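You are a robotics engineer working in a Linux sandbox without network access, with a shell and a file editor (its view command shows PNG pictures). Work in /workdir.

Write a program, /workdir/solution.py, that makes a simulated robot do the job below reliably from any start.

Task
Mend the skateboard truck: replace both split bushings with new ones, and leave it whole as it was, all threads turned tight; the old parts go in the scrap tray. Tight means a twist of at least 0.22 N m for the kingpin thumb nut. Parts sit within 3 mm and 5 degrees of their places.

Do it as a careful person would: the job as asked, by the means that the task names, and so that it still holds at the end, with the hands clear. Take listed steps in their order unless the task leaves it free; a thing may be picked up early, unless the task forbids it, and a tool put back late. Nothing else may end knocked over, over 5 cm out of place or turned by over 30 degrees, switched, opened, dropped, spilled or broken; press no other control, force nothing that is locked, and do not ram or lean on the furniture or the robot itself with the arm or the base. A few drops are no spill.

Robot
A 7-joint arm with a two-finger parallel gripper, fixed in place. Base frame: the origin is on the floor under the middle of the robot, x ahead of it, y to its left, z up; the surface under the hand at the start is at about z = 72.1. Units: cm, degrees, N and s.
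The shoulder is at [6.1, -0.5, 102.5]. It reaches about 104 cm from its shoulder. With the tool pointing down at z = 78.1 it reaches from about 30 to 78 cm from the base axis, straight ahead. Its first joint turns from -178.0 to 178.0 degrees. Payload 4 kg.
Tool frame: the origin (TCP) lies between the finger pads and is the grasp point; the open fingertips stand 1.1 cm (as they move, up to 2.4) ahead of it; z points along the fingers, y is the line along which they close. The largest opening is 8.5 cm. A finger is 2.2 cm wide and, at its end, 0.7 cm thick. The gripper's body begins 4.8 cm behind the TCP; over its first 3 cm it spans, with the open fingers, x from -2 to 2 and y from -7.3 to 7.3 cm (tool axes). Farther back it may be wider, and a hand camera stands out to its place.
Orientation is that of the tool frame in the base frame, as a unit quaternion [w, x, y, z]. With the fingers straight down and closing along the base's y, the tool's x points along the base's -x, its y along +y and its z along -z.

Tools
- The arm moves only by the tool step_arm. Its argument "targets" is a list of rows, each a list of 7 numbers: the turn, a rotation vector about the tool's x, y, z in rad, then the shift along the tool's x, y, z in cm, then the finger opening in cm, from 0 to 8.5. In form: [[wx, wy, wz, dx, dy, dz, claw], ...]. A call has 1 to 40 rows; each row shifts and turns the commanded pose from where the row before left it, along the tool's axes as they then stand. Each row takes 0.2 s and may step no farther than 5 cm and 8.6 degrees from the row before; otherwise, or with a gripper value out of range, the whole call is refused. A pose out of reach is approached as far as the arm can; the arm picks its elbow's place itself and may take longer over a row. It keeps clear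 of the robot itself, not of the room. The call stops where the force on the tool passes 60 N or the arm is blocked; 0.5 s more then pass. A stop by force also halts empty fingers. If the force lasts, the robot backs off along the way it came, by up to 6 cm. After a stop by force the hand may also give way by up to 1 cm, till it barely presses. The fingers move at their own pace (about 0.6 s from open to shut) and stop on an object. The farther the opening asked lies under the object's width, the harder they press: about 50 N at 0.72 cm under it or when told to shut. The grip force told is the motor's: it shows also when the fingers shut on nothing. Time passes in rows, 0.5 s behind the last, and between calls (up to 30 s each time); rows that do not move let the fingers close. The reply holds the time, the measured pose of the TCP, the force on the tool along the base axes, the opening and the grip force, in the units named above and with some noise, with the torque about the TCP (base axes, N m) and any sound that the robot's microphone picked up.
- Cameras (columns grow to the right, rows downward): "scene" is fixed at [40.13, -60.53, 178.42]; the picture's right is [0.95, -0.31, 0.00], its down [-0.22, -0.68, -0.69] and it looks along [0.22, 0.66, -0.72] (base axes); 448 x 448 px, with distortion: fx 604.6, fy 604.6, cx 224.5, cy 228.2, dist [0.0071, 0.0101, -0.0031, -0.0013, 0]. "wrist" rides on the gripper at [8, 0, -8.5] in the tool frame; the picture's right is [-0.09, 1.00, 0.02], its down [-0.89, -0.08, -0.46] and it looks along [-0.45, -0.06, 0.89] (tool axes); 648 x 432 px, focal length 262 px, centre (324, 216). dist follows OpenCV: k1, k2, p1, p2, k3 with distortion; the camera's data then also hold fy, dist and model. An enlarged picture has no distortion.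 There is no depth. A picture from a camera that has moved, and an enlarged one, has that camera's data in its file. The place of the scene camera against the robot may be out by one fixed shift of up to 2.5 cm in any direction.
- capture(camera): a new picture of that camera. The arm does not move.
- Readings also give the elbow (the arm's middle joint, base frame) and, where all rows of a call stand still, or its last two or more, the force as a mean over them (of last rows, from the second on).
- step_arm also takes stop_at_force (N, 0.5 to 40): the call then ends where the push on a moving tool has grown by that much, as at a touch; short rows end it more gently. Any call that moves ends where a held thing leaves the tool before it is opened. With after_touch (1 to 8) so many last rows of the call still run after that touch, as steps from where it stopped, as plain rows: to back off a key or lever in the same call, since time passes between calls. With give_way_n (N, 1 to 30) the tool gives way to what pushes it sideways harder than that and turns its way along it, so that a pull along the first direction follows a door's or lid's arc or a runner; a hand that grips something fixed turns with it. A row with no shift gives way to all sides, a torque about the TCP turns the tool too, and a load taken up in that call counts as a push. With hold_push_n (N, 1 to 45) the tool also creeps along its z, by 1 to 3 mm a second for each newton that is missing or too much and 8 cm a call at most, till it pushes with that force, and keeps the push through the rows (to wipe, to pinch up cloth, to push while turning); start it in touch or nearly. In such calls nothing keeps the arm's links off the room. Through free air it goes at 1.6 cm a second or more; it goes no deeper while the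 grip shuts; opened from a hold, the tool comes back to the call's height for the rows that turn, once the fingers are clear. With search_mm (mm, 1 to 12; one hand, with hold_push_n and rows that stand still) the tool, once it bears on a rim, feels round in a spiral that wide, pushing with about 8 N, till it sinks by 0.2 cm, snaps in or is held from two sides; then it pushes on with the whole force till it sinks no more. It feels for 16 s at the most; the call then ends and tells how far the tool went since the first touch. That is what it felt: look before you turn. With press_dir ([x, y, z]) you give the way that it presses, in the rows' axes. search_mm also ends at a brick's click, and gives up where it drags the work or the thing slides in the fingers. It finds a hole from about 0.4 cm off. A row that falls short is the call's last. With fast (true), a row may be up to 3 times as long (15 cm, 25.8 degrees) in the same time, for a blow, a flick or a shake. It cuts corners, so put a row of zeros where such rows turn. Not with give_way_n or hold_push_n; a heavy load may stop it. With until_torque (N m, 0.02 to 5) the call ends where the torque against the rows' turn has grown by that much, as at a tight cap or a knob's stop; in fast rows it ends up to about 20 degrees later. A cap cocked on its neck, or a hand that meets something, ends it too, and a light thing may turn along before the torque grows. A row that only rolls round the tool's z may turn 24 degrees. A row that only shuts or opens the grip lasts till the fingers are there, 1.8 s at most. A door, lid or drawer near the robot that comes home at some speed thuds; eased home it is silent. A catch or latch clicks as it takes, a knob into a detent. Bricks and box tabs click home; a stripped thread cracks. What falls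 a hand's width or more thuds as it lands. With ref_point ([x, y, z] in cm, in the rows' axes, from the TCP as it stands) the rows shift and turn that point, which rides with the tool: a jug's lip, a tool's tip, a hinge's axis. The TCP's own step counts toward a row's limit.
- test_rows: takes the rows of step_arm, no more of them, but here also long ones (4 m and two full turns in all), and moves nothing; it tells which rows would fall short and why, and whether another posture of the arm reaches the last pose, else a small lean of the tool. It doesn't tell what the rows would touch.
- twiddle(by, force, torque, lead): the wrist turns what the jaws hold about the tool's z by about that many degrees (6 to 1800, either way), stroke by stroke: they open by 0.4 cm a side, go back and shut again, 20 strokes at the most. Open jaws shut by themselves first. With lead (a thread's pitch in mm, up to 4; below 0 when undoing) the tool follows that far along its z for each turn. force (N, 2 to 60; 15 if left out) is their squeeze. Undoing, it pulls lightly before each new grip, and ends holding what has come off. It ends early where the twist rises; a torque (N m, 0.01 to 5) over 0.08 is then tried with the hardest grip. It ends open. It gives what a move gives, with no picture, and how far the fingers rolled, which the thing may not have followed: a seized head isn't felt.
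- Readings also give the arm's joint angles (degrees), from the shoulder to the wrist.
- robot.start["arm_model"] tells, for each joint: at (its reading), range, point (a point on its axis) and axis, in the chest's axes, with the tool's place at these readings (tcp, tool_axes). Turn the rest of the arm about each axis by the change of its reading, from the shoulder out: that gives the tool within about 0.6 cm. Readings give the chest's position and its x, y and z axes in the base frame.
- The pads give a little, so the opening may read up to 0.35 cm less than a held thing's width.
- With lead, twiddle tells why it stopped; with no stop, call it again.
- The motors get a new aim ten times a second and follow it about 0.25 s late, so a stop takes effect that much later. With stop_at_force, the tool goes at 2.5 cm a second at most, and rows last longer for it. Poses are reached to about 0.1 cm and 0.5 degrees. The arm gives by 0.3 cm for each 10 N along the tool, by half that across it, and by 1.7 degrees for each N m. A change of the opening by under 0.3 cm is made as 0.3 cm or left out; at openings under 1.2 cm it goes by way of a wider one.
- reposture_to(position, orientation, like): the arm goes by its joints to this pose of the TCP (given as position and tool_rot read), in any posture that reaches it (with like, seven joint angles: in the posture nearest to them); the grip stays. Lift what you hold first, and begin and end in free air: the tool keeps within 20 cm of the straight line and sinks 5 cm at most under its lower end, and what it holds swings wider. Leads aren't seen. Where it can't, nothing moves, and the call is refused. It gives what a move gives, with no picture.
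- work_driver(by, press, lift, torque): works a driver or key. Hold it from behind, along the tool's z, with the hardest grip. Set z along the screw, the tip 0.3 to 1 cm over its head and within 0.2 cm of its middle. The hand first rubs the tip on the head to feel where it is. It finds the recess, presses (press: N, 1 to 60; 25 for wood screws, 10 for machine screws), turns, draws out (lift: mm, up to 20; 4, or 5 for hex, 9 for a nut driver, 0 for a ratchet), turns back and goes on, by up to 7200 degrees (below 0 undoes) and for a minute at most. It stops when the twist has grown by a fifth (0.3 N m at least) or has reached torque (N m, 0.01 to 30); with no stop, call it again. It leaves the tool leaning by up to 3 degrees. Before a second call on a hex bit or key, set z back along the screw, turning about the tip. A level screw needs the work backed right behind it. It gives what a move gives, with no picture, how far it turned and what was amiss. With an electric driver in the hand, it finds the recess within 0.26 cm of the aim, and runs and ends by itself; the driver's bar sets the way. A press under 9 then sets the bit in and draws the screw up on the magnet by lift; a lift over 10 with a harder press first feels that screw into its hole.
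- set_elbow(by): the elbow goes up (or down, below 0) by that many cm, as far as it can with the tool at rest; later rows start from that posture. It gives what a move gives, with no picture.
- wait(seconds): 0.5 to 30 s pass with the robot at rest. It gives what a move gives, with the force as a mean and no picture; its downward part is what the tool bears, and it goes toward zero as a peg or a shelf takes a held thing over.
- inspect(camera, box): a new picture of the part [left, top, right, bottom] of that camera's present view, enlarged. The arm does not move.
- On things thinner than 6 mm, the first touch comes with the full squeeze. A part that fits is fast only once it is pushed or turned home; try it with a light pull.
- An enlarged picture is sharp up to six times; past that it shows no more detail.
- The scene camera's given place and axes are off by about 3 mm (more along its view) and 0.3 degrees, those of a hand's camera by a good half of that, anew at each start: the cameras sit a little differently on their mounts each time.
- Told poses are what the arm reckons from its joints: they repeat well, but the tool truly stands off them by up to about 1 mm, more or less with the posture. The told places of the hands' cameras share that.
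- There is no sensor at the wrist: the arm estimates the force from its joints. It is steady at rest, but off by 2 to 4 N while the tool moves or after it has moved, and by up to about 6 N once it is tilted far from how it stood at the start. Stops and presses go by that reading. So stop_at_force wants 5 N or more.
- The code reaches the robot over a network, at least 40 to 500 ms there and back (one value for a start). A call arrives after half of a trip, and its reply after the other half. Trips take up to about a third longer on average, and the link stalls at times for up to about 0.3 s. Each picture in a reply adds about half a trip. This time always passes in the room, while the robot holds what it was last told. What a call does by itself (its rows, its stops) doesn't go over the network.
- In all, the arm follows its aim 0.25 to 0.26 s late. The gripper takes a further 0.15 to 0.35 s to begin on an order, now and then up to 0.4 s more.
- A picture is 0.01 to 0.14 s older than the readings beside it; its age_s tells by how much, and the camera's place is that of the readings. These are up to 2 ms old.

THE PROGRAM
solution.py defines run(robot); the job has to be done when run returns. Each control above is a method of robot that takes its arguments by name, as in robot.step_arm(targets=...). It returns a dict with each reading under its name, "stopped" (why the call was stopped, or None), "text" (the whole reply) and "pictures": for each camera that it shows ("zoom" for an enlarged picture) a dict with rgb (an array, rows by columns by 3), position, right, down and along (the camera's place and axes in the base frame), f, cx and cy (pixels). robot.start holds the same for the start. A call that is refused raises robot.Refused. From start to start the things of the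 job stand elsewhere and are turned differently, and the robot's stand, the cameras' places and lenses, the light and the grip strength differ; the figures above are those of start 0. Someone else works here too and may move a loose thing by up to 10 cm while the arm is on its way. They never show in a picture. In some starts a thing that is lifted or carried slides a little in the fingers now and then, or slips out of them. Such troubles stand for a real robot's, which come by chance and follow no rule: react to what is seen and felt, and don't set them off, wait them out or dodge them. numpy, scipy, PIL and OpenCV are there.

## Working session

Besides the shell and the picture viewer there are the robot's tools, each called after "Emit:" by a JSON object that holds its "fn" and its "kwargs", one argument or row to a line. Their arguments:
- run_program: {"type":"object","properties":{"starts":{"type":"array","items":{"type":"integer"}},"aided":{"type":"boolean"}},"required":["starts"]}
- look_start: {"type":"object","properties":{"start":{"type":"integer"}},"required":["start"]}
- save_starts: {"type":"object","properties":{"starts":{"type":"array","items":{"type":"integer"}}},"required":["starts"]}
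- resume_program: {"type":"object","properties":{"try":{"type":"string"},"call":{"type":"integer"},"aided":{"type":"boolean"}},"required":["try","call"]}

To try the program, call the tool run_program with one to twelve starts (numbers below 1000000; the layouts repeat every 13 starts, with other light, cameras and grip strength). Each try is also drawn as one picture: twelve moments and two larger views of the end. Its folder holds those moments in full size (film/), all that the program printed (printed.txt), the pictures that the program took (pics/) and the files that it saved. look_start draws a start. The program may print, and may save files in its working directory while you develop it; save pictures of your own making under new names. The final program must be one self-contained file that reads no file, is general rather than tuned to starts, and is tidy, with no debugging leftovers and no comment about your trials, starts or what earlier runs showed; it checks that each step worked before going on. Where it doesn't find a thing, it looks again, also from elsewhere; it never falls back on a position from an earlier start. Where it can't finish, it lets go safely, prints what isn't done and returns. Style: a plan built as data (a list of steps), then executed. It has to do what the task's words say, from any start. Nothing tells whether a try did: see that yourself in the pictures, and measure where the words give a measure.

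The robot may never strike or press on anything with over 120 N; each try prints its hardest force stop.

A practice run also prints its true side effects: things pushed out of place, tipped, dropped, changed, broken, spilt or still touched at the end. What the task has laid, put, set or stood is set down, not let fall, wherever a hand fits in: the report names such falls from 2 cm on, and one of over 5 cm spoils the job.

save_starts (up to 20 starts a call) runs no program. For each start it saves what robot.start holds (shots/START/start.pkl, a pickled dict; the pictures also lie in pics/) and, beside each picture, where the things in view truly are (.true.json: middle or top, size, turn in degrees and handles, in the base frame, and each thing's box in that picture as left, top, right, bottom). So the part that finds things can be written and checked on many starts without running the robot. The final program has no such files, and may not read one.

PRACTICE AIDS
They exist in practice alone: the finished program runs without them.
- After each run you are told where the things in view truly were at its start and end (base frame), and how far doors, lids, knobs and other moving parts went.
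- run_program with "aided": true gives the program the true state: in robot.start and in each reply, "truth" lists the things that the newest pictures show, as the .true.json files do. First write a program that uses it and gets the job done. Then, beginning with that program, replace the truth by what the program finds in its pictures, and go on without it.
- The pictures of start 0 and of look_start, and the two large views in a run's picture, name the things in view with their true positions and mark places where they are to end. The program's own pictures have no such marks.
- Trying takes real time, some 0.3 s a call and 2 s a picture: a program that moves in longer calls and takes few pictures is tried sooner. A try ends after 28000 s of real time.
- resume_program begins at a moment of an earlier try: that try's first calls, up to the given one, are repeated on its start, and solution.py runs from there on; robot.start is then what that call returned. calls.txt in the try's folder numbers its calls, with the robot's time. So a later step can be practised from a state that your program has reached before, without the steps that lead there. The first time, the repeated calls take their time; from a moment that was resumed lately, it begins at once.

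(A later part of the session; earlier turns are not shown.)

View /workdir/runs/029_start301/film.png

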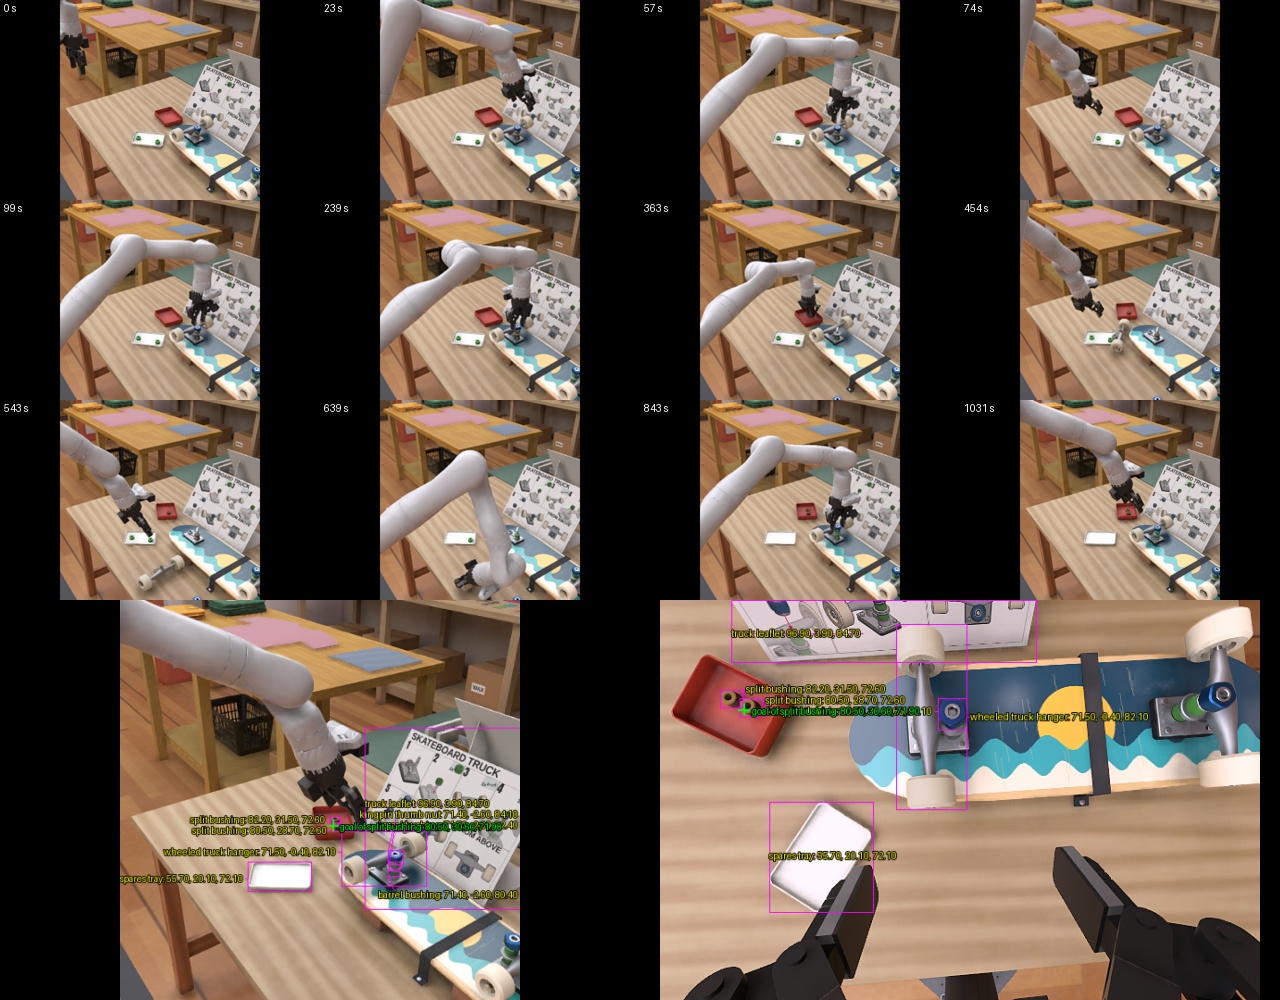

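```bash
cd /workdir && cat src/a_head.py src/e_arm.py src/g_job.py
```

```text
"""Replace both split bushings of a skateboard truck.

The parts are found in the wrist camera's pictures by fitting their outlines, also while they are held.
Lengths are in cm, angles in degrees and forces in N; places are in the base frame unless said otherwise.
"""
import contextlib
import itertools

import cv2
import numpy as np
from numpy.lib.stride_tricks import sliding_window_view
from scipy.spatial import ConvexHull
from scipy.spatial.transform import Rotation

# ---------------------------------------------------------------- geometry

EX, EY, UP = np.eye(3)


def turn(axis, angle):
    return Rotation.from_rotvec(np.radians(angle) * np.asarray(axis, float)).as_matrix()


def rotvec(R):
    return Rotation.from_matrix(R).as_rotvec()


def unit(v):
    return v / np.maximum(np.linalg.norm(v, axis=-1, keepdims=True), 1e-9)


def level(v):
    return v * [1, 1, 0]


def way(heading):
    return turn(UP, heading)[:, 0]


def heading_of(v):
    return np.degrees(np.arctan2(v[1], v[0]))


def wrap(angle):
    return (angle + 180) % 360 - 180


def angle_between(a, b):
    return np.degrees(np.arctan2(np.linalg.norm(np.cross(a, b)), a @ b))


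def turn_between(a, b):
    """The angle by which two poses differ."""
    return np.degrees(np.linalg.norm(rotvec(a.R.T @ b.R)))


def swing(a, b):
    """The shortest turn from direction a to direction b."""
    return turn(unit(np.cross(a, b)), angle_between(a, b))


def pointing_down(heading, lean=0.0):
    """The tool downward, its camera looking toward the heading. A lean turns the camera's view steeper."""
    return turn(UP, heading) @ turn(EY, 180 + lean)


class Pose:
    """A place p and an orientation R."""

    def __init__(self, p=(0, 0, 0), R=np.eye(3)):
        self.p, self.R = np.array(p, float), np.array(R, float)

    def __matmul__(self, other):
        return Pose(self.at(other.p), self.R @ other.R)

    def __add__(self, shift):
        return Pose(self.p + shift, self.R)

    def at(self, local):
        return np.asarray(local, float) @ self.R.T + self.p

    def local(self, points):
        return (points - self.p) @ self.R

    def inverse(self):
        return Pose(-self.p @ self.R, self.R.T)

    def turned(self, R):
        return Pose(self.p, R @ self.R)

    @property
    def z(self):
        return self.R[:, 2]


def corners(xs, ys, zs):
    return np.array(list(itertools.product(xs, ys, zs)), float)


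# ---------------------------------------------------------------- the arm

UPPER_ARM, FOREARM, HAND = 42.1, 31.4, 31.0


class Setback(Exception):
    """Something did not go as planned."""


class Lost(Setback):
    """A thing was not found, though it was looked for everywhere."""


def ensure(condition, trouble):
    if not condition:
        raise Setback(trouble)


class Arm:
    """The robot's arm, hand and wrist camera."""

    def __init__(self, robot):
        self.robot, self.troubles = robot, (Setback, robot.Refused)
        self.read(robot.start)
        self.opening = min(self.gap, 8.5)
        self.shoulder = np.add(robot.start["chest position"], robot.start["arm_model"]["point"][1])
        self.first_view = Picture(robot.start["pictures"]["wrist"], self.tool, self.gap)
        self.mount = self.tool.inverse() @ self.first_view.camera
        self.camera_shift = np.zeros(3)

    def read(self, reply):
        w, x, y, z = reply["tool_rot"]
        self.tool = Pose(reply["position"], Rotation.from_quat([x, y, z, w]).as_matrix())
        self.gap, self.squeeze, self.roll = reply["finger_gap"], reply["finger_force"], reply["joint angles"][6]
        return reply

    def call(self, name, **arguments):
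        return self.read(getattr(self.robot, name)(**arguments))

    def look(self, point=None, radius=None):
        """A picture of the wrist camera: whole, or enlarged round a point."""
        if point is None:
            data = self.robot.capture(camera="wrist")["pictures"]["wrist"]
        else:
            view = self.first_view
            point = view.tool.at(self.tool.local(point))
            half = view.size * np.clip(radius * view.scale(point) / view.size[1], 1 / 12, 1 / 2)
            middle = np.clip(view.pixels(point), half, view.size - half)
            box = [int(round(edge)) for edge in np.r_[middle - half, middle + half]]
            data = self.robot.inspect(camera="wrist", box=box)["pictures"]["zoom"]
        return Picture(data, self.tool, self.gap, self.camera_shift)

    def inward(self, point):
        """The heading from a point back to the robot, at which the wrist is in the middle of its range."""
        return heading_of(self.shoulder - point)

    def strain(self, pose):
        """How awkward a pose is with the elbow up, from 0 on; infinite if it is out of reach."""
        reach = pose.p - HAND * pose.z - self.shoulder
        length, side = np.linalg.norm(reach), unit(np.cross(UP, reach))
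        if not 30 < length < 72.3:
            return np.inf
        droop = np.degrees(np.arccos((length ** 2 + FOREARM ** 2 - UPPER_ARM ** 2) / (2 * length * FOREARM)))
        forearm = turn(side, droop) @ reach
        hinge = np.cross(forearm, pose.z)
        twist, bend = angle_between(hinge, side), angle_between(forearm, pose.z)
        roll = angle_between(hinge, -pose.R[:, 1])
        return (twist / 90) ** 2 + (roll / 150) ** 2 if twist < 85 and 15 < bend < 110 and roll < 150 else np.inf

    def vantage(self, point, distance, aside=0.0):
        """A pose in reach from which the camera looks down on a point, or on a place aside from it."""
        heading = self.inward(point)
        for lean in (25, 15, 35, 5, 45, -5, -15):
            R = pointing_down(heading, lean)
            pose = Pose(point + aside * way(heading + 90) - R @ self.mount.at((0, 0, distance)), R)
            if self.strain(pose) < np.inf:
                return pose
        return None

    def raise_elbow(self, point):
        """Go to a point in free air, into the posture with the elbow up and the wrist untwisted."""
        x, y, z, w = Rotation.from_matrix(pointing_down(self.inward(point))).as_quat().tolist()
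        self.call("reposture_to", position=point.tolist(), orientation=[w, x, y, z],
                  like=[float(heading_of(point)), 20, 0, 75, 0, 85, 0])

    def line(self, start, end, stride):
        """Evenly spaced poses from start to end, the wrist turning the way that keeps it off its stop."""
        states = []
        for pose in (start, end):
            lean = swing(-UP, pose.z)
            roll = wrap(heading_of(-lean.T @ pose.R[:, 0]) - self.inward(pose.p))
            if abs(roll) > 150 and abs(self.roll) > 100:
                roll = self.roll + wrap(roll - self.roll)
            states.append(np.r_[pose.p, np.degrees(rotvec(lean)), roll])
        change = states[1] - states[0]
        angle = np.linalg.norm(change[3:6]) + abs(change[6]) + abs(wrap(self.inward(end.p) - self.inward(start.p)))
        count = int(max(np.linalg.norm(change[:3]) / stride, angle / 7.5)) + 1
        return [Pose(s[:3], turn(s[3:6], 1) @ pointing_down(s[6] + self.inward(s[:3])))
                for s in np.linspace(*states, count + 1)[1:]]

    def step(self, rows, **options):
        """Run rows of a turn and a shift. Tells whether they ended at a touch that was asked for."""
        for first in range(0, len(rows), 40):
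            targets = [[*map(float, row), float(self.opening)] for row in rows[first:first + 40]]
            reply = self.call("step_arm", targets=targets, **options)
            if "asked" in (reply["stopped"] or ""):
                return True
            ensure(not reply["stopped"] or "search_mm" in options, reply["stopped"])
        return False

    def move(self, *waypoints, stride=1.5, **options):
        poses = [self.tool]
        for waypoint in waypoints:
            poses += self.line(poses[-1], waypoint, stride)
        steps = [a.inverse() @ b for a, b in zip(poses, poses[1:])]
        return self.step([np.r_[rotvec(s.R), s.p] for s in steps] + [np.zeros(6)], **options)

    def feel(self, target, force=8, stride=0.2):
        """Move slowly till the hand meets something. Tells whether it did."""
        return self.move(target, stride=stride, stop_at_force=force)

    def set_opening(self, opening):
        self.opening = opening
        self.step(np.zeros((2, 6)))


# ---------------------------------------------------------------- handling the parts

PITCH_MM, TIGHT_NM = 1.5, 0.45


def cheapest_first(options):
    return [option[1:] for option in sorted(options, key=lambda option: option[0]) if option[0] < np.inf]


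class Job(Bench):
    """The actions that the plan is made of, and their goals."""

    def grasp_cost(self, kind, grip, grasp, planned):
        """How poor a grasp is: awkward, leaning, unlike the one for fitting, or far from one already planned."""
        cost = self.arm.strain(grasp) + angle_between(grasp.z, -UP) / 30 + 2 * kind.by_faces(grip)
        if kind is not OLD_BUSHING:
            like = kind.regarded(grip)
            cost += angle_between(like.z, kind.grip.z) / 10 + turn_between(like, kind.grip) / 90
            cost += 4 * (not kind.suits_fitting(grip))
        if planned:
            cost += min(turn_between(grasp, planned) / 20 + np.linalg.norm(grasp.p - planned.p), 6)
        return cost

    def best_grasp(self, thing, planned=None):
        """The tool's pose for taking a part: as it is fitted if that can be, else so that it can be set upright."""
        kind = thing.kind
        if kind is not HANGER and self.on_pin(thing):
            rise = max(self.rise(thing), 0.65 if kind is NUT else 0)
            return self.truck @ thing.seat @ kind.grip + rise * UP
        options, margins = [], (0.2, 0.6, 1.2)
        for grip in kind.grips:
            grasp = thing.pose @ grip
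            if angle_between(grasp.z, -UP) < 65:
                cost = self.grasp_cost(kind, grip, grasp, planned)
                backs = (0.2, 0.5, 0.8, 1.1) if kind.by_faces(grip) else (0, 0.1, 0.2, 0.35, 0.5, 0.75)
                for back, aside, margin in itertools.product(backs, (0, -0.6, 0.6), margins):
                    options.append((cost + 4 * back + 5 * abs(aside) + 0.6 / margin,
                                    grasp @ Pose((aside, 0, -back)), kind.width(grip), margin))
        over = {margin: self.relief(margin, without=thing) for margin in margins}
        under = {margin: self.relief(margin, without=thing, fixtures=[]) for margin in margins}
        hands = {width: hand_points(width, width + PLAY) for width in kind.widths}
        for grasp, width, margin in cheapest_first(options):
            hand = grasp.at(hands[width])
            high = hand[hand[:, 2] > self.table + ROOM_UNDER_BOARD]
            if over[margin].clearance(high) > 0.1 and under[margin].clearance(hand) > 0.1:
                if self.arm.strain(self.hover(thing, grasp)) < np.inf:
                    return grasp
        raise Setback("the hand cannot get at it")

    def straddle(self, thing):
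        """Bring the open fingers round a part, after a last look at it, from elsewhere if it is hidden from there."""
        arm, grasp, confirmed = self.arm, None, False
        for _ in range(5):
            grasp, place = self.best_grasp(thing, grasp), thing.pose.p
            opening = thing.kind.opened(thing.pose.inverse() @ grasp)
            self.travel(self.hover(thing, grasp), opening)
            if not self.glimpse(thing) and not confirmed:
                self.take_stock(thing)
                confirmed = np.linalg.norm(thing.pose.p - place) < 0.7
                continue
            grasp = self.best_grasp(thing, grasp)
            if np.linalg.norm(self.hover(thing, grasp).p - arm.tool.p) < 1 and turn_between(grasp, arm.tool) < 20:
                arm.move(self.hover(thing, grasp))
                if arm.feel(grasp, 10):
                    ensure(np.linalg.norm(arm.tool.p - grasp.p) < 0.3, "the fingers met something")
                    arm.move(arm.tool + 0.3 * UP)
                return
        raise Setback("it does not lie still")

    def twiddle(self, nut, by, **options):
        """Turn the nut between the fingers. Gives the reply; unless it came off, the hand is back in place."""
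        reply = self.arm.call("twiddle", by=by, lead=float(np.sign(by)) * PITCH_MM, **options)
        if self.arm.squeeze < 5:
            self.arm.opening = NUT.opened()
            self.arm.move(self.best_grasp(nut))
            ensure(self.glimpse(nut), "the nut is no longer on the kingpin")
            self.arm.move(self.best_grasp(nut))
        return reply

    def unscrew(self, nut):
        for _ in range(6):
            nut_in_hand = self.arm.tool.inverse() @ nut.pose
            self.twiddle(nut, -720, force=40)
            if self.arm.squeeze >= 5:
                nut.pose = self.arm.tool @ nut_in_hand
                return
        raise Setback("the nut does not come off")

    def take(self, thing):
        """Grip a part and lift it clear of the kingpin, or of what it lies on."""
        arm, kind = self.arm, thing.kind
        if self.held is thing:
            return
        self.straddle(thing)
        if kind is NUT and self.on_pin(thing):
            self.unscrew(thing)
        arm.set_opening(0)
        self.grip = kind.regarded(thing.pose.inverse() @ arm.tool)
        ensure(abs(arm.gap / kind.width(self.grip) - 1) < 0.25 and arm.squeeze > 5, "the fingers missed it")
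        self.held = thing
        lift = -(1 + angle_between(arm.tool.z, -UP) / 15) * arm.tool.z
        if self.on_pin(thing):
            lift = (PIN_TOP + 0.6 - self.bore(thing)[2]) * UP
        ensure(not arm.feel(arm.tool + lift, 40, stride=0.3), "it is stuck")
        self.see_grip()

    def see_grip(self):
        """See how the part sits in the fingers now."""
        kind, pose, tool = self.held.kind, self.held_pose(), self.arm.tool
        ensure(self.is_holding(), "it slipped out of the fingers")
        picture = self.look(self.held, pose.p, kind.radius + 1)
        spins = [pose @ Pose(R=turn(UP, yaw)) for yaw in (range(0, 72, 18) if kind is NUT else [0])]
        score, seen = match(kind, spins, [picture], 0.3, NEAR)
        if score < kind.sure + 0.15 or np.linalg.norm(seen.p - pose.p) > 0.15:
            slips = [tool @ Pose(depth * UP, turn(EY, angle)) @ tool.inverse() @ spin
                     for depth in (0, 0.4, 0.8, 1.2, 1.6) for angle in range(-42, 43, 7) for spin in spins]
            score, seen = best_first([(score, seen), match(kind, slips, [picture], 1.6, FREE)])[0]
        if score > kind.sure:
            self.grip = kind.regarded(seen.inverse() @ tool)
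        self.sag = 0.0 if score > kind.sure else 2.0
        self.held.pose = self.held_pose()
        return score > kind.sure

    def is_holding(self):
        return bool(self.held) and self.arm.squeeze > 5 and self.arm.gap > 0.6

    def let_go(self):
        thing, arm = self.held, self.arm
        thing.pose, self.held = self.held_pose(), None
        arm.set_opening(thing.kind.opened(self.grip))
        arm.move(self.hover(thing, arm.tool), stride=0.8)

    def best_release(self, spots, headings, margin):
        """The tool's pose for setting the held part down on one of the spots, as near the first as can be."""
        kind, in_hand = self.held.kind, self.grip.inverse()
        hand = self.grip.at(hand_points(kind.width(self.grip), kind.opened(self.grip)))
        options = []
        for (choice, heading), lean in itertools.product(enumerate(headings), range(-60, 61, 3)):
            pose = Pose(R=pointing_down(heading, lean) @ in_hand.R)
            fall = max(kind.bottom(pose) - pose.at(hand)[:, 2].min(), 0)
            pose += (fall - kind.bottom(pose)) * UP
            cost = choice / 2 + abs(lean) / 20 + 4 * fall
            if kind is not OLD_BUSHING:
                rank, tilt = kind.nearest_rest(pose)
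                cost += 10 * rank + tilt / 8 + (tilt / 15) ** 2
            options += [(cost + np.linalg.norm(spot - spots[0]) / 5, pose + spot) for spot in spots]
        wide, narrow = self.relief(margin, fixtures=[*FIXTURES.values(), OFF_THE_TABLE]), self.relief(0.6)
        for pose, in cheapest_first(options):
            if wide.clearance(pose.at(kind.points)) > -0.2 and self.arm.strain(pose @ self.grip) < np.inf:
                if narrow.clearance(pose.at(hand)) > -0.2:
                    return pose @ self.grip
        raise Setback("there is no free place for it in reach")

    def set_down(self, release, floor):
        """Lower the held part till it stands, let go and see where it lies."""
        thing = self.held
        touched = self.arm.feel(release + -1.6 * UP, 7)
        early = self.arm.tool.p[2] - release.p[2]
        ensure(touched and early < 0.9 + self.sag, "it did not come to stand where it should")
        self.let_go()
        if not self.glimpse(thing, thing.kind.lying(level(thing.pose.p) + floor * UP)):
            self.find(thing)

    def put_down(self, thing):
        """Lower the held part onto whatever is under it and let go."""
        self.arm.feel(self.arm.tool + (self.table - 1 - thing.kind.bottom(self.held_pose())) * UP, 7)
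        self.let_go()

    def lay_aside(self, thing):
        """Lay a part on the free table between the board and the robot; if ill held, turned anew each time."""
        self.take(thing)
        first = (-19, -3, TABLE) if thing.kind is HANGER else (-20, -23, TABLE)
        spots = self.truck.at([first, *corners(range(-25, -14, 2), range(-30, 14, 2), (TABLE,))])
        headings = [180, 90, 270]
        if not thing.kind.suits_fitting(self.grip):
            headings = np.roll([90, 270, 120, 240, 180], -thing.regrips)
            thing.regrips += 1
        headings = np.add(headings, heading_of(self.truck.R[:, 0]))
        self.travel(self.best_release(spots, headings, 2.5) + (2 + self.sag) * UP)
        self.see_grip()
        release = self.best_release(spots, headings, 2.5)
        self.travel(release + (1.2 + self.sag) * UP)
        self.set_down(release, self.table)

    def scrap(self, thing):
        """Set a part down in the scrap tray, after a last look at the tray."""
        self.take(thing)
        tray = self.things["scrap tray"]
        for _ in range(3):
            planned, floor = tray.pose, self.table + TRAY_FLOOR
            inward = self.arm.inward(tray.pose.p)
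            spots = [tray.pose.p - 2 * way(inward), *tray.pose.at(0.5 * corners(range(-8, 9), range(-5, 6), (0,)))]
            release = self.best_release(level(np.array(spots)) + floor * UP, inward + np.array([0, -30, 30]), 0.8)
            self.travel(release + 5 * UP)
            if not self.glimpse(tray):
                self.find(tray)
            elif np.linalg.norm(tray.pose.p - planned.p) < 0.6:
                self.set_down(release, floor)
                return
            for other in self.others(thing):
                if other.kind is OLD_BUSHING and not self.on_pin(other):
                    self.find(other)
        raise Setback("the scrap tray does not lie still")

    def fit(self, thing):
        """Put a part over the kingpin. One that is held the wrong way is first laid down and taken anew."""
        arm, kind = self.arm, thing.kind
        self.take(thing)
        start = THREAD_START if kind is NUT else 0
        yaws = (0,) if kind is HANGER else (0, 180)
        seats = [self.truck @ thing.seat @ Pose(start * UP, turn(UP, yaw)) for yaw in yaws]
        lift = (PIN_TOP + 0.5 - start - thing.seat.at(kind.bore)[2]) * UP
        for _ in range(3):
            options = cheapest_first((arm.strain(seat @ self.grip + lift) + i, seat) for i, seat in enumerate(seats))
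            if not options or not kind.suits_fitting(self.grip):
                break
            seat, = options[0]
            self.travel(seat @ self.grip + (lift + 1.2 * UP))
            if not self.see_grip():
                break
            if angle_between(self.held_pose().z, UP) > 3:
                continue
            arm.move(seat @ self.grip + lift)
            if self.lower_onto(seat):
                self.let_go()
                ensure(self.glimpse(thing), "it is not to be seen on its seat")
                return
            arm.move(arm.tool + (seat.p + lift - self.held_pose().p)[2] * UP, stride=0.4)
        self.lay_aside(thing)

    def lower_onto(self, seat):
        """Lower the held part down the kingpin, feeling for the hole if need be. Tells whether it got to the seat."""
        arm = self.arm
        for push in (8, 20, 38):
            arm.feel(arm.tool + ((seat.p - self.held_pose().p)[2] - 0.04 * push - 0.2) * UP, push)
            if self.held_pose().p[2] < seat.p[2] + 0.2:
                return True
            if self.held_pose().at(self.held.kind.bore)[2] > self.truck.p[2] + PIN_TOP - 0.3:
                if push > 8:
                    break
                arm.step(np.zeros((10, 6)), hold_push_n=8, search_mm=3)
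        return False

    def tighten(self, nut):
        """Screw the nut down till it takes the full twist twice running."""
        arm = self.arm
        if not self.is_seated(nut):
            self.fit(nut)
            return
        self.straddle(nut)
        for _ in range(8):
            if self.rise(nut) > THREAD_START - 0.12:
                arm.set_opening(0)
                arm.step(np.zeros((8, 6)), hold_push_n=8)
            reply = self.twiddle(nut, 720, force=25, torque=TIGHT_NM)
            if "torque asked" in (reply["stopped"] or "") and abs(reply["fingers rolled"]) < 15:
                if self.rise(nut) < 0.15:
                    nut.tight = True
                    break
                self.fit(nut)
                raise Setback("the nut bound above its seat")
        arm.move(self.hover(nut, arm.tool))

    def take_stock(self, thing):
        """Find a thing again, unless it is in the hand, and see whether those round it have moved."""
        places = [thing.pose.p]
        if thing is not self.held:
            self.find(thing)
            places.append(thing.pose.p)
        for other in self.others(thing):
            gap = np.linalg.norm(level(other.pose.p - places), axis=1).min() - thing.kind.radius - other.kind.radius
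            if gap < (10 if self.held else 3) and not self.on_pin(other) and not self.still_there(other):
                self.search(other, views=2)

    def free_hand(self):
        """After a setback: keep a part that hangs free in the fingers; else open them and draw back."""
        arm = self.arm
        if self.held:
            self.held.pose = self.held_pose()
            if self.is_holding() and not self.on_pin(self.held):
                arm.feel(arm.tool + UP, 20)
                self.see_grip()
                return
            self.held = None
        if arm.squeeze > 5 and arm.gap > 0.5:
            arm.set_opening(min(arm.gap + PLAY, 8.5))
        if arm.tool.p[2] < self.table + 17:
            arm.feel(arm.tool + -3 * arm.tool.z, 20, stride=0.5)

    def withdraw(self, _):
        self.pass_over(self.arm.vantage(self.truck.at((-10, 0, 0)), 32) or self.arm.tool + 8 * UP)

    def is_aside(self, thing):
        points = thing.pose.at(thing.kind.points)
        return not self.held and self.relief(1.5, without=thing).height(points).max() < self.table + 0.1

    def is_off(self, thing):
        return not self.held and self.truck.local(thing.pose.p)[2] < 1.5

    def is_scrapped(self, thing):
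        return not self.held and np.all(np.abs(self.things["scrap tray"].pose.local(thing.pose.p)) < (6.4, 4.9, 3))

    def is_seated(self, thing):
        if self.held or not self.on_pin(thing):
            return False
        amiss = self.truck.local(thing.pose.p) - thing.seat.p
        if thing.kind is NUT:
            return amiss[2] < THREAD_START + 0.25
        return np.linalg.norm(amiss) < 0.3 and (thing.kind is not HANGER or angle_between(thing.pose.z, UP) < 4)
```

```bash
cd /workdir && cat src/f_bench.py src/h_plan.py
```

```text
# ---------------------------------------------------------------- the bench, and finding things on it

ROUGH_TABLE_HEIGHT = 72.0


class Relief:
    """The heights of the bench on a grid in the truck's frame, each block widened by a margin."""

    CELL, COUNT = 0.2, 700

    def __init__(self, truck, blocks, margin):
        self.truck = truck
        grid = np.full((self.COUNT, self.COUNT), truck.p[2] + TABLE, np.float32)
        for block in sorted(blocks, key=lambda block: block[:, 2].max()):
            cv2.fillConvexPoly(grid, cv2.convexHull(self.cells(block)), float(block[:, 2].max()))
        size = 2 * round(margin / self.CELL) + 1
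        self.grid = cv2.dilate(grid, cv2.getStructuringElement(cv2.MORPH_ELLIPSE, (size, size)))

    def cells(self, points):
        cells = np.rint(self.truck.local(points)[..., :2] / self.CELL + self.COUNT / 2)
        return cells.clip(0, self.COUNT - 1).astype(np.int32)

    def height(self, points):
        x, y = self.cells(points).T
        return self.grid[y, x]

    def clearance(self, points):
        return np.min(points[:, 2] - self.height(points))


class Thing:
    """One thing of a kind. pose is where it was last seen; seat is its place on the truck, if it has one."""

    def __init__(self, kind, seat=None):
        self.kind, self.seat, self.pose = kind, seat, None
        self.regrips, self.tight = 0, False


class Bench:
    """Where the things are, how they are found, and how the hand gets about among them."""

    def __init__(self, robot):
        self.arm = Arm(robot)
        self.things = {
            "nut": Thing(NUT, NUT_SEAT), "hanger": Thing(HANGER, HANGER_SEAT),
            "old upper": Thing(OLD_BUSHING, UPPER_SEAT), "old lower": Thing(OLD_BUSHING, LOWER_SEAT),
            "new upper": Thing(NEW_BUSHING, UPPER_SEAT), "new lower": Thing(NEW_BUSHING, LOWER_SEAT),
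            "scrap tray": Thing(SCRAP_TRAY), "spares tray": Thing(SPARES_TRAY),
        }
        self.truck, self.table = None, ROUGH_TABLE_HEIGHT
        self.held, self.grip = None, None
        self.sag = 0.0  # how much lower than thought the held part may hang

    def others(self, thing):
        return [other for other in self.things.values() if other.pose and other not in (thing, self.held)]

    def held_pose(self):
        return self.arm.tool @ self.grip.inverse()

    def bore(self, thing):
        """The foot of a part's hole, in the truck's frame."""
        return self.truck.local(thing.pose.at(thing.kind.bore))

    def rise(self, thing):
        """How far a part stands above its seat."""
        return self.bore(thing)[2] - thing.seat.at(thing.kind.bore)[2]

    def on_pin(self, thing):
        return bool(thing.seat) and np.hypot(*self.bore(thing)[:2]) < 0.5 and self.bore(thing)[2] < PIN_TOP + 0.2

    def relief(self, margin, without=None, fixtures=FIXTURES.values()):
        bays, tray = [], self.things["scrap tray"]
        if tray.pose:
            x, y, _ = self.truck.local(tray.pose.at(SCRAP_TRAY.points)).T
            bays.append((x.max(), y.min() - 1, np.inf))
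        if without:
            x, y, _ = self.truck.local(without.pose.p)
            bays.append((x + 1, y - 8, y + 8))
        blocks = [self.truck.at(block) for block in (*fixtures, *leaflet(bays))]
        blocks += [other.pose.at(block) for other in self.others(without) for block in other.kind.blocks]
        return Relief(self.truck, blocks, margin)

    def pass_over(self, target, opening=8.5):
        """Go to a pose, or as close above it as is safe: high with an empty hand, low and slowly with a part."""
        arm = self.arm
        if self.held:
            points = np.vstack([hand_points(arm.gap), self.grip.local(self.held.kind.points)])
            stride, height = 1.5, 1.6 + 0.05 * self.held.kind.radius + self.sag
        else:
            arm.opening = opening
            points, stride, height = hand_points(arm.gap, opening), 3, 2
        path = [arm.tool] + arm.line(arm.tool, target, 0.7 * stride)
        if self.truck:
            relief = self.relief(stride)
            heights = np.array([pose.p[2] for pose in path])
            lowest = heights + height - [relief.clearance(pose.at(points)) for pose in path]
            if self.held:
                heights[1:-1] = self.table
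            lowest = np.maximum(lowest, heights if self.held else heights.clip(self.table + 10))
            index = np.arange(len(path))
            heights = np.max(lowest - 0.7 * stride * np.abs(index[:, None] - index), 1)
            path = [Pose((*pose.p[:2], z), pose.R) for pose, z in zip(path, heights)]
        arm.move(*path, stride=stride)

    def travel(self, target, opening=8.5):
        self.pass_over(target, opening)
        if self.arm.tool.p[2] > target.p[2] + 0.15:
            ensure(not self.arm.feel(target, 12, stride=0.5), "something was in the hand's way")
        ensure(np.linalg.norm(self.arm.tool.p - target.p) < 0.7, "the arm fell short")

    def look(self, thing, point, radius):
        """A picture in which to look for a thing, with what is known to hide it."""
        picture = self.arm.look(point, radius)
        if self.truck:
            picture.behind(PIN_AND_BOARD, self.truck)
        if self.held not in (None, thing):
            picture.behind(self.held.kind.solids, self.held_pose())
        return picture

    def glimpse(self, thing, guesses=None):
        """Look for a thing close to where it is thought to be. Tells whether it is there."""
        kind, radius, slack = thing.kind, 1.5, NEAR if thing.seat else FLAT
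        picture = self.look(thing, thing.pose.p, kind.radius + 1.5)
        if not guesses and kind is not HANGER and self.on_pin(thing):
            rises = np.arange(0, PIN_TOP + 0.1 - thing.seat.at(kind.bore)[2], 0.15)
            guesses = [guess + rise * UP for guess in kind.turned(self.truck @ thing.seat) for rise in rises]
            radius, slack = 0.14, ON_PIN
        score, pose = match(kind, guesses or kind.turned(thing.pose), [picture], radius, slack)
        if score > kind.sure:
            thing.pose = pose
        return score > kind.sure

    def sightings(self, thing, point):
        """Look down round a point, patch by patch. Yields the poses in which closer views show the thing."""
        kind, arm = thing.kind, self.arm
        vantage, cell = arm.vantage(point, 28 + kind.radius), 10 if kind.radius > 5 else 5
        nine = cell * corners((0, -1, 1), (0, -1, 1), (0,)) @ turn(UP, arm.inward(point)).T
        if not vantage:
            return
        for patch in point + 3 * nine[:1 if kind.radius > 5 else 9]:
            if np.linalg.norm(arm.tool.p - vantage.p) > 1 or turn_between(arm.tool, vantage) > 3:
                self.pass_over(vantage)
            picture = self.look(thing, patch, 1.7 * (cell + kind.radius))
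            for guess in self.likely_places(thing, picture, patch + nine, 0.6 * cell):
                score, pose = self.look_closer(thing, guess, picture)
                if score > kind.sure and self.may_lie(thing, pose):
                    yield pose

    def likely_places(self, thing, picture, spots, radius):
        """The few poses that look most like the thing: round spots of the table, or on the board in front of them."""
        kind = thing.kind
        for other in self.others(thing):
            if other.kind is kind:
                picture.bleach(other.pose.at(kind.points))
        if kind is TRUCK:
            spots = spots + (kind.bottom(Pose()) - TABLE) * UP
        elif isinstance(kind, Part):
            pixels = picture.pixels(spots)
            for height, middle, half in ((DECK, (0, -5), (10, 22)), (2.5, (0, 3), (9, 2))):
                above = picture.on_level(pixels, self.truck.p[2] + height)
                inside = np.abs(self.truck.local(above)[:, :2] - middle) < np.add(half, radius)
                spots = np.vstack([spots, above[inside.all(1)]])
        hits = best_first(slide(kind, guess, picture, radius) for spot in spots for guess in kind.lying(spot))
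        hits = [hit for hit in hits if hit[0] > 0.3 and picture.shows(hit[1].at(kind.points)).mean() > 0.5]
        places = []
        while hits and len(places) < 4:
            ray = hits[0][1].p - picture.eye
            alike = [hit for hit in hits if angle_between(hit[1].p - picture.eye, ray) < 4]
            hits = [hit for hit in hits if hit not in alike]
            guesses = kind.rolled(alike[0][1]) + [pose for _, pose in alike[1:4]]
            places.append(match(kind, guesses, [picture], 0.25 * kind.radius, slack_of(kind), tries=4))
        return [pose for score, pose in best_first(places) if score > kind.sure - 0.12 and self.may_lie(thing, pose)]

    def look_closer(self, thing, guess, first):
        """See a guess from a first picture from two more sides. Gives the two best views' score, and the pose."""
        kind, pictures = thing.kind, []
        views = [self.arm.vantage(guess.p, 20 + kind.radius, aside) for aside in (-6, 6)]
        if not all(views):
            return 0.0, guess
        for view in sorted(views, key=lambda view: np.linalg.norm(view.p - first.tool.p)):
            self.pass_over(view)
            pictures.append(self.look(thing, guess.p, kind.radius + 2.5))
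        if isinstance(kind, Tray):
            _, pose = match(kind, kind.turned(guess), pictures, 1.5, FLAT)
        else:
            guess = triangulate(kind, guess, [first, *pictures], 3)
            pictures.sort(key=lambda picture: -slide(kind, guess, picture, 0.3)[0])
            guesses = kind.rolled(guess) + [Pose(guess.p, pose.R) for pose in kind.lying(guess.p)]
            _, pose = match(kind, guesses, [*pictures, first], 0.5 + 0.2 * kind.radius, FREE)
        return np.mean(sorted(refine(kind, pose, [picture], SLIGHT)[0] for picture in (*pictures, first))[1:]), pose

    def may_lie(self, thing, pose):
        """Whether a thing can be there: not in the other truck or the leaflet's drawings, nor where its twin is."""
        if not self.truck:
            return True
        x, y, z = self.truck.local(pose.p)
        twins = [other.pose for other in self.others(thing) if other.kind is thing.kind]
        return (TABLE - 2 < z < (DECK if x > 16 else DECK + 2 if y < -25 else 10)
                and all(np.linalg.norm(twin.p - pose.p) > 1.2 for twin in twins))

    def search(self, thing, views=None):
        """Look for a thing where it was last, then from place after place round there. Tells whether it was seen."""
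        beyond_the_nose = self.truck @ Pose((8 if thing.kind is SCRAP_TRAY else -9, 24, 0))
        last = (thing.pose or self.things["spares tray"].pose or beyond_the_nose).p
        if thing.pose and thing.seat and np.hypot(*self.bore(thing)[:2]) < 3:
            thing.pose = self.truck @ thing.seat
            self.travel(self.hover(thing, thing.pose @ thing.kind.grip), thing.kind.opened())
            if self.glimpse(thing):
                return True
        points = [level(last) + self.table * UP, *self.truck.at(corners((-26, -8, 10), range(-44, 57, 20), (TABLE,)))]
        for point in sorted(points, key=lambda point: np.linalg.norm(point - last))[:views]:
            for pose in self.sightings(thing, point):
                thing.pose = pose
                return True
        return False

    def find(self, thing):
        if not self.search(thing):
            raise Lost("it is nowhere to be seen")

    def still_there(self, thing):
        self.pass_over(self.arm.vantage(thing.pose.p, 24) or self.arm.tool)
        return self.glimpse(thing)

    def check_on(self, thing):
        if not self.still_there(thing):
            self.find(thing)

    def hover(self, thing, grasp):
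        """The pose from which the open fingers go straight down to a grasp."""
        top = self.truck.p[2] + PIN_TOP if self.on_pin(thing) else -np.inf
        top = max(top, thing.pose.p[2] + 1.2)
        return grasp + (top + 3.2 - grasp.p[2]) * grasp.z / grasp.z[2]

    def find_truck(self, _):
        """Find the truck whose bushings are brown. The scene camera tells roughly where the board ends."""
        arm = self.arm
        scene = Picture(arm.robot.capture(camera="scene")["pictures"]["scene"], arm.tool, arm.gap)
        blue = cv2.erode(np.uint8(scene.mask(BLUE)), None)
        deck = scene.on_level(np.argwhere(blue)[:, ::-1], self.table + DECK - TABLE)
        deck = deck[np.abs(np.hypot(deck[:, 0], deck[:, 1]) - 68) < 27]
        bearing = np.percentile(heading_of(deck.T), 98) - 9 if len(deck) > 100 else 0.0
        arm.raise_elbow(48 * way(bearing) + (self.table + 38) * UP)
        for offset in (0, -20, 20, -40, 40, 10, -10):
            for pose in self.sightings(Thing(TRUCK), 68 * way(bearing + offset) + self.table * UP):
                truck = Pose(pose.p, turn(UP, heading_of(pose.R[:, 0])))
                point = truck.at(UPPER_SEAT.p)
                side = np.sign(way(arm.inward(point) - 90) @ truck.R[:, 1])
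                self.pass_over(arm.vantage(point, 24, 12 * side) or arm.tool)
                picture = arm.look(point, 4).behind(TRUCK.solids, truck)
                if picture.painted(OLD_BUSHING, truck @ UPPER_SEAT) > picture.painted(NEW_BUSHING, truck @ UPPER_SEAT):
                    self.place_truck(truck)
                    return
        raise Setback("no truck with split bushings is to be seen")

    def place_truck(self, truck):
        self.truck, self.table = truck, truck.p[2] + TABLE
        for thing in self.things.values():
            if thing.seat and thing.kind is not NEW_BUSHING:
                thing.pose = truck @ thing.seat

    def measure_truck(self, nut):
        """See the nut from three sides and touch its top. That tells where it is and how far the camera is out."""
        arm, yaw = self.arm, heading_of(self.truck.R[:, 0])
        axes, places = [], []
        for heading in (yaw + 270, yaw + 180, yaw + 90):
            self.travel(Pose(nut.pose.p + 5.7 * UP, pointing_down(heading)), NUT.opened())
            score, pose = match(NUT, NUT.turned(nut.pose), [self.look(nut, nut.pose.p, 3)], 1, LEVEL)
            ensure(score > NUT.sure, "the nut is not where the truck seemed to be")
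            axes.append(np.c_[-arm.tool.R, EX, EY])
            places.append(pose.p)
        arm.set_opening(0.5)
        ensure(arm.feel(Pose(places[-1] + 2.3 * UP, arm.tool.R), 7), "the nut's top was not felt")
        height = arm.tool.p[2] - fingertip(arm.gap) - NUT.points[:, 2].max()
        *shift, x, y = np.linalg.lstsq(np.vstack(axes), np.hstack(places - height * UP), rcond=None)[0]
        ensure(np.linalg.norm(arm.camera_shift + shift) < 1, "sight and touch of the nut disagree")
        arm.camera_shift += shift
        self.travel(Pose((x, y, height + 6.5), pointing_down(yaw + 90)), NUT.opened())
        picture = arm.look().behind(NUT.solids, Pose((x, y, height)))
        score, pose = match(HANGER, [self.truck @ HANGER_SEAT], [picture], 1, LEVEL)
        truck = pose @ HANGER_SEAT.inverse()
        ensure(score > HANGER.sure and np.hypot(*(truck.p[:2] - (x, y))) < 0.3, "the hanger does not match the nut")
        top = min(truck.p[2], height - NUT_SEAT.p[2])
        self.place_truck(Pose((x, y, top), turn(UP, heading_of(truck.R[:, 0]))))


# ---------------------------------------------------------------- the plan

ATTEMPTS, REPEATS = 12, 5  # how often a step is tried, and how often the same setback is put up with

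# Each step: what it is, the thing, the action and its goal. A step without a goal raises a Setback if it fails.
PLAN = [
    ("find the truck with the split bushings", None, Job.find_truck, None),
    ("measure the truck", "nut", Job.measure_truck, None),
    ("find the scrap tray", "scrap tray", Job.find, None),
    ("find the spares tray", "spares tray", Job.find, None),
    ("find a new bushing", "new lower", Job.find, None),
    ("find a second new bushing", "new upper", Job.find, None),
    ("undo the thumb nut and lay it aside", "nut", Job.lay_aside, Job.is_aside),
    ("take the upper split bushing off to the scrap tray", "old upper", Job.scrap, Job.is_off),
    ("lift off the hanger and lay it aside", "hanger", Job.lay_aside, Job.is_aside),
    ("scrap the upper split bushing if it fell short", "old upper", Job.scrap, Job.is_scrapped),
    ("scrap the lower split bushing", "old lower", Job.scrap, Job.is_scrapped),
    ("fit the new lower bushing", "new lower", Job.fit, Job.is_seated),
    ("fit the hanger", "hanger", Job.fit, Job.is_seated),
    ("fit the new upper bushing", "new upper", Job.fit, Job.is_seated),
    ("set the thumb nut on the thread", "nut", Job.fit, Job.is_seated),
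    ("turn the thumb nut tight", "nut", Job.tighten, lambda job, nut: nut.tight),
    ("check on the scrap tray", "scrap tray", Job.check_on, None),
    ("check on the upper split bushing", "old upper", Job.check_on, None),
    ("check on the lower split bushing", "old lower", Job.check_on, None),
    ("see that the upper split bushing lies in the tray", "old upper", Job.scrap, Job.is_scrapped),
    ("see that the lower split bushing lies in the tray", "old lower", Job.scrap, Job.is_scrapped),
    ("take the hand away", None, Job.withdraw, None),
]


def carry_out(job, text, name, action, goal):
    """Repeat a step till its goal is met, taking stock after each setback. Tells whether it was met."""
    thing, upset, setbacks = job.things.get(name), False, []
    for _ in range(ATTEMPTS if goal else 2):
        try:
            if upset:
                job.free_hand()
                if goal:
                    job.take_stock(thing)
            if not (goal and goal(job, thing)):
                action(job, thing)
            if not goal or goal(job, thing):
                return True
            upset = False
        except job.arm.troubles as trouble:
            print(f"Setback ({text}): {trouble}")
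            setbacks.append(str(trouble))
            if isinstance(trouble, Lost) or setbacks.count(str(trouble)) == REPEATS:
                break
            upset = True
    return False


def give_up(job):
    """Set down what is held, aside or else right where the hand is, and get the hand clear."""
    with contextlib.suppress(*job.arm.troubles):
        job.free_hand()
    for action in (job.lay_aside, job.put_down):
        with contextlib.suppress(*job.arm.troubles):
            if job.held:
                action(job.held)
    with contextlib.suppress(*job.arm.troubles):
        if job.truck:
            job.withdraw(None)


def run(robot):
    job = Job(robot)
    for index, step in enumerate(PLAN):
        if not carry_out(job, *step):
            give_up(job)
            print("Not done: " + "; ".join(text for text, *_ in PLAN[index:]))
            return
    print("Done: both bushings are replaced, the nut is tight and the old ones lie in the scrap tray.")
```

```bash
cd /workdir && ls runs/029_start301/film && grep -n "" runs/029_start301/calls.txt | awk -F: '{print}' | cut -c1-170 | sed -n 95,175p; cat dev/v.py
```

```text
00_0s.png
01_23s.png
02_57s.png
03_74s.png
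04_99s.png
05_239s.png
06_363s.png
07_454s.png
08_543s.png
09_639s.png
10_843s.png
11_1031s.png
95:95 390.9 s step_arm
96:96 392.5 s step_arm
97:97 392.6 s inspect
98:98 398.2 s step_arm
99:99 398.3 s inspect
100:100 430.2 s step_arm
101:101 430.3 s inspect
102:102 432.6 s step_arm
103:103 432.6 s inspect
104:104 442.1 s step_arm
105:105 442.1 s inspect
106:106 443.8 s step_arm
107:107 443.9 s inspect
108:108 446.6 s step_arm
109:109 446.7 s inspect
110:110 448.9 s step_arm
111:111 449.0 s inspect
112:112 451.9 s step_arm
113:113 452.0 s inspect
114:114 453.7 s step_arm
115:115 453.8 s inspect
116:116 456.4 s step_arm
117:117 456.5 s inspect
118:118 458.8 s step_arm
119:119 458.8 s inspect
120:120 464.0 s step_arm
121:121 464.0 s inspect
122:122 466.7 s step_arm
123:123 466.7 s inspect
124:124 469.7 s step_arm
125:125 469.8 s inspect
126:126 472.0 s step_arm
127:127 472.1 s inspect
128:128 476.1 s step_arm
129:129 476.2 s inspect
130:130 478.7 s step_arm
131:131 478.8 s inspect
132:132 481.5 s step_arm
133:133 481.6 s inspect
134:134 483.9 s step_arm
135:135 484.0 s inspect
136:136 489.2 s step_arm
137:137 491.1 s step_arm
138:138 491.2 s inspect
139:139 493.5 s step_arm
140:140 497.1 s step_arm
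141:141 499.0 s step_arm
142:142 501.3 s step_arm
143:143 501.4 s inspect
144:144 507.0 s step_arm
145:145 509.2 s step_arm
146:146 513.4 s step_arm
147:147 513.5 s inspect
148:148 542.8 s step_arm
149:149 542.9 s inspect
150:150 545.1 s step_arm
151:151 545.2 s inspect
152:152 558.5 s step_arm
153:153 559.9 s step_arm
154:154 560.0 s inspect
155:155 561.3 s step_arm
156:156 567.4 s step_arm
157:157 568.8 s step_arm
158:158 573.1 s step_arm
159:159 573.2 s inspect
160:160 581.6 s step_arm
161:161 581.7 s inspect
162:162 588.9 s step_arm
163:163 590.4 s step_arm
164:164 592.0 s step_arm
165:165 592.0 s inspect
166:166 596.8 s step_arm
167:167 599.4 s step_arm
168:168 599.4 s inspect
169:169 600.7 s step_arm
170:170 604.3 s step_arm
171:171 605.6 s step_arm
172:172 607.2 s step_arm
173:173 607.3 s inspect
174:174 615.0 s step_arm
175:175 615.0 s inspect
exec(open('/workdir/dev/lib.py').read())
fs=sys.argv[3:]
T=[]
for a in fs:
    r,n=a.split(':'); p=loadm('/workdir/runs/%s/m%03d.pkl'%(r,int(n))); im=np.ascontiguousarray(p.raw); im=cv2.resize(im,(648,432),interpolation=cv2.INTER_AREA); cv2.putText(im,a,(5,15),0,.5,(255,255,0),1); T.append(im)
save(T,int(sys.argv[1]),sc=float(sys.argv[2]))
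```

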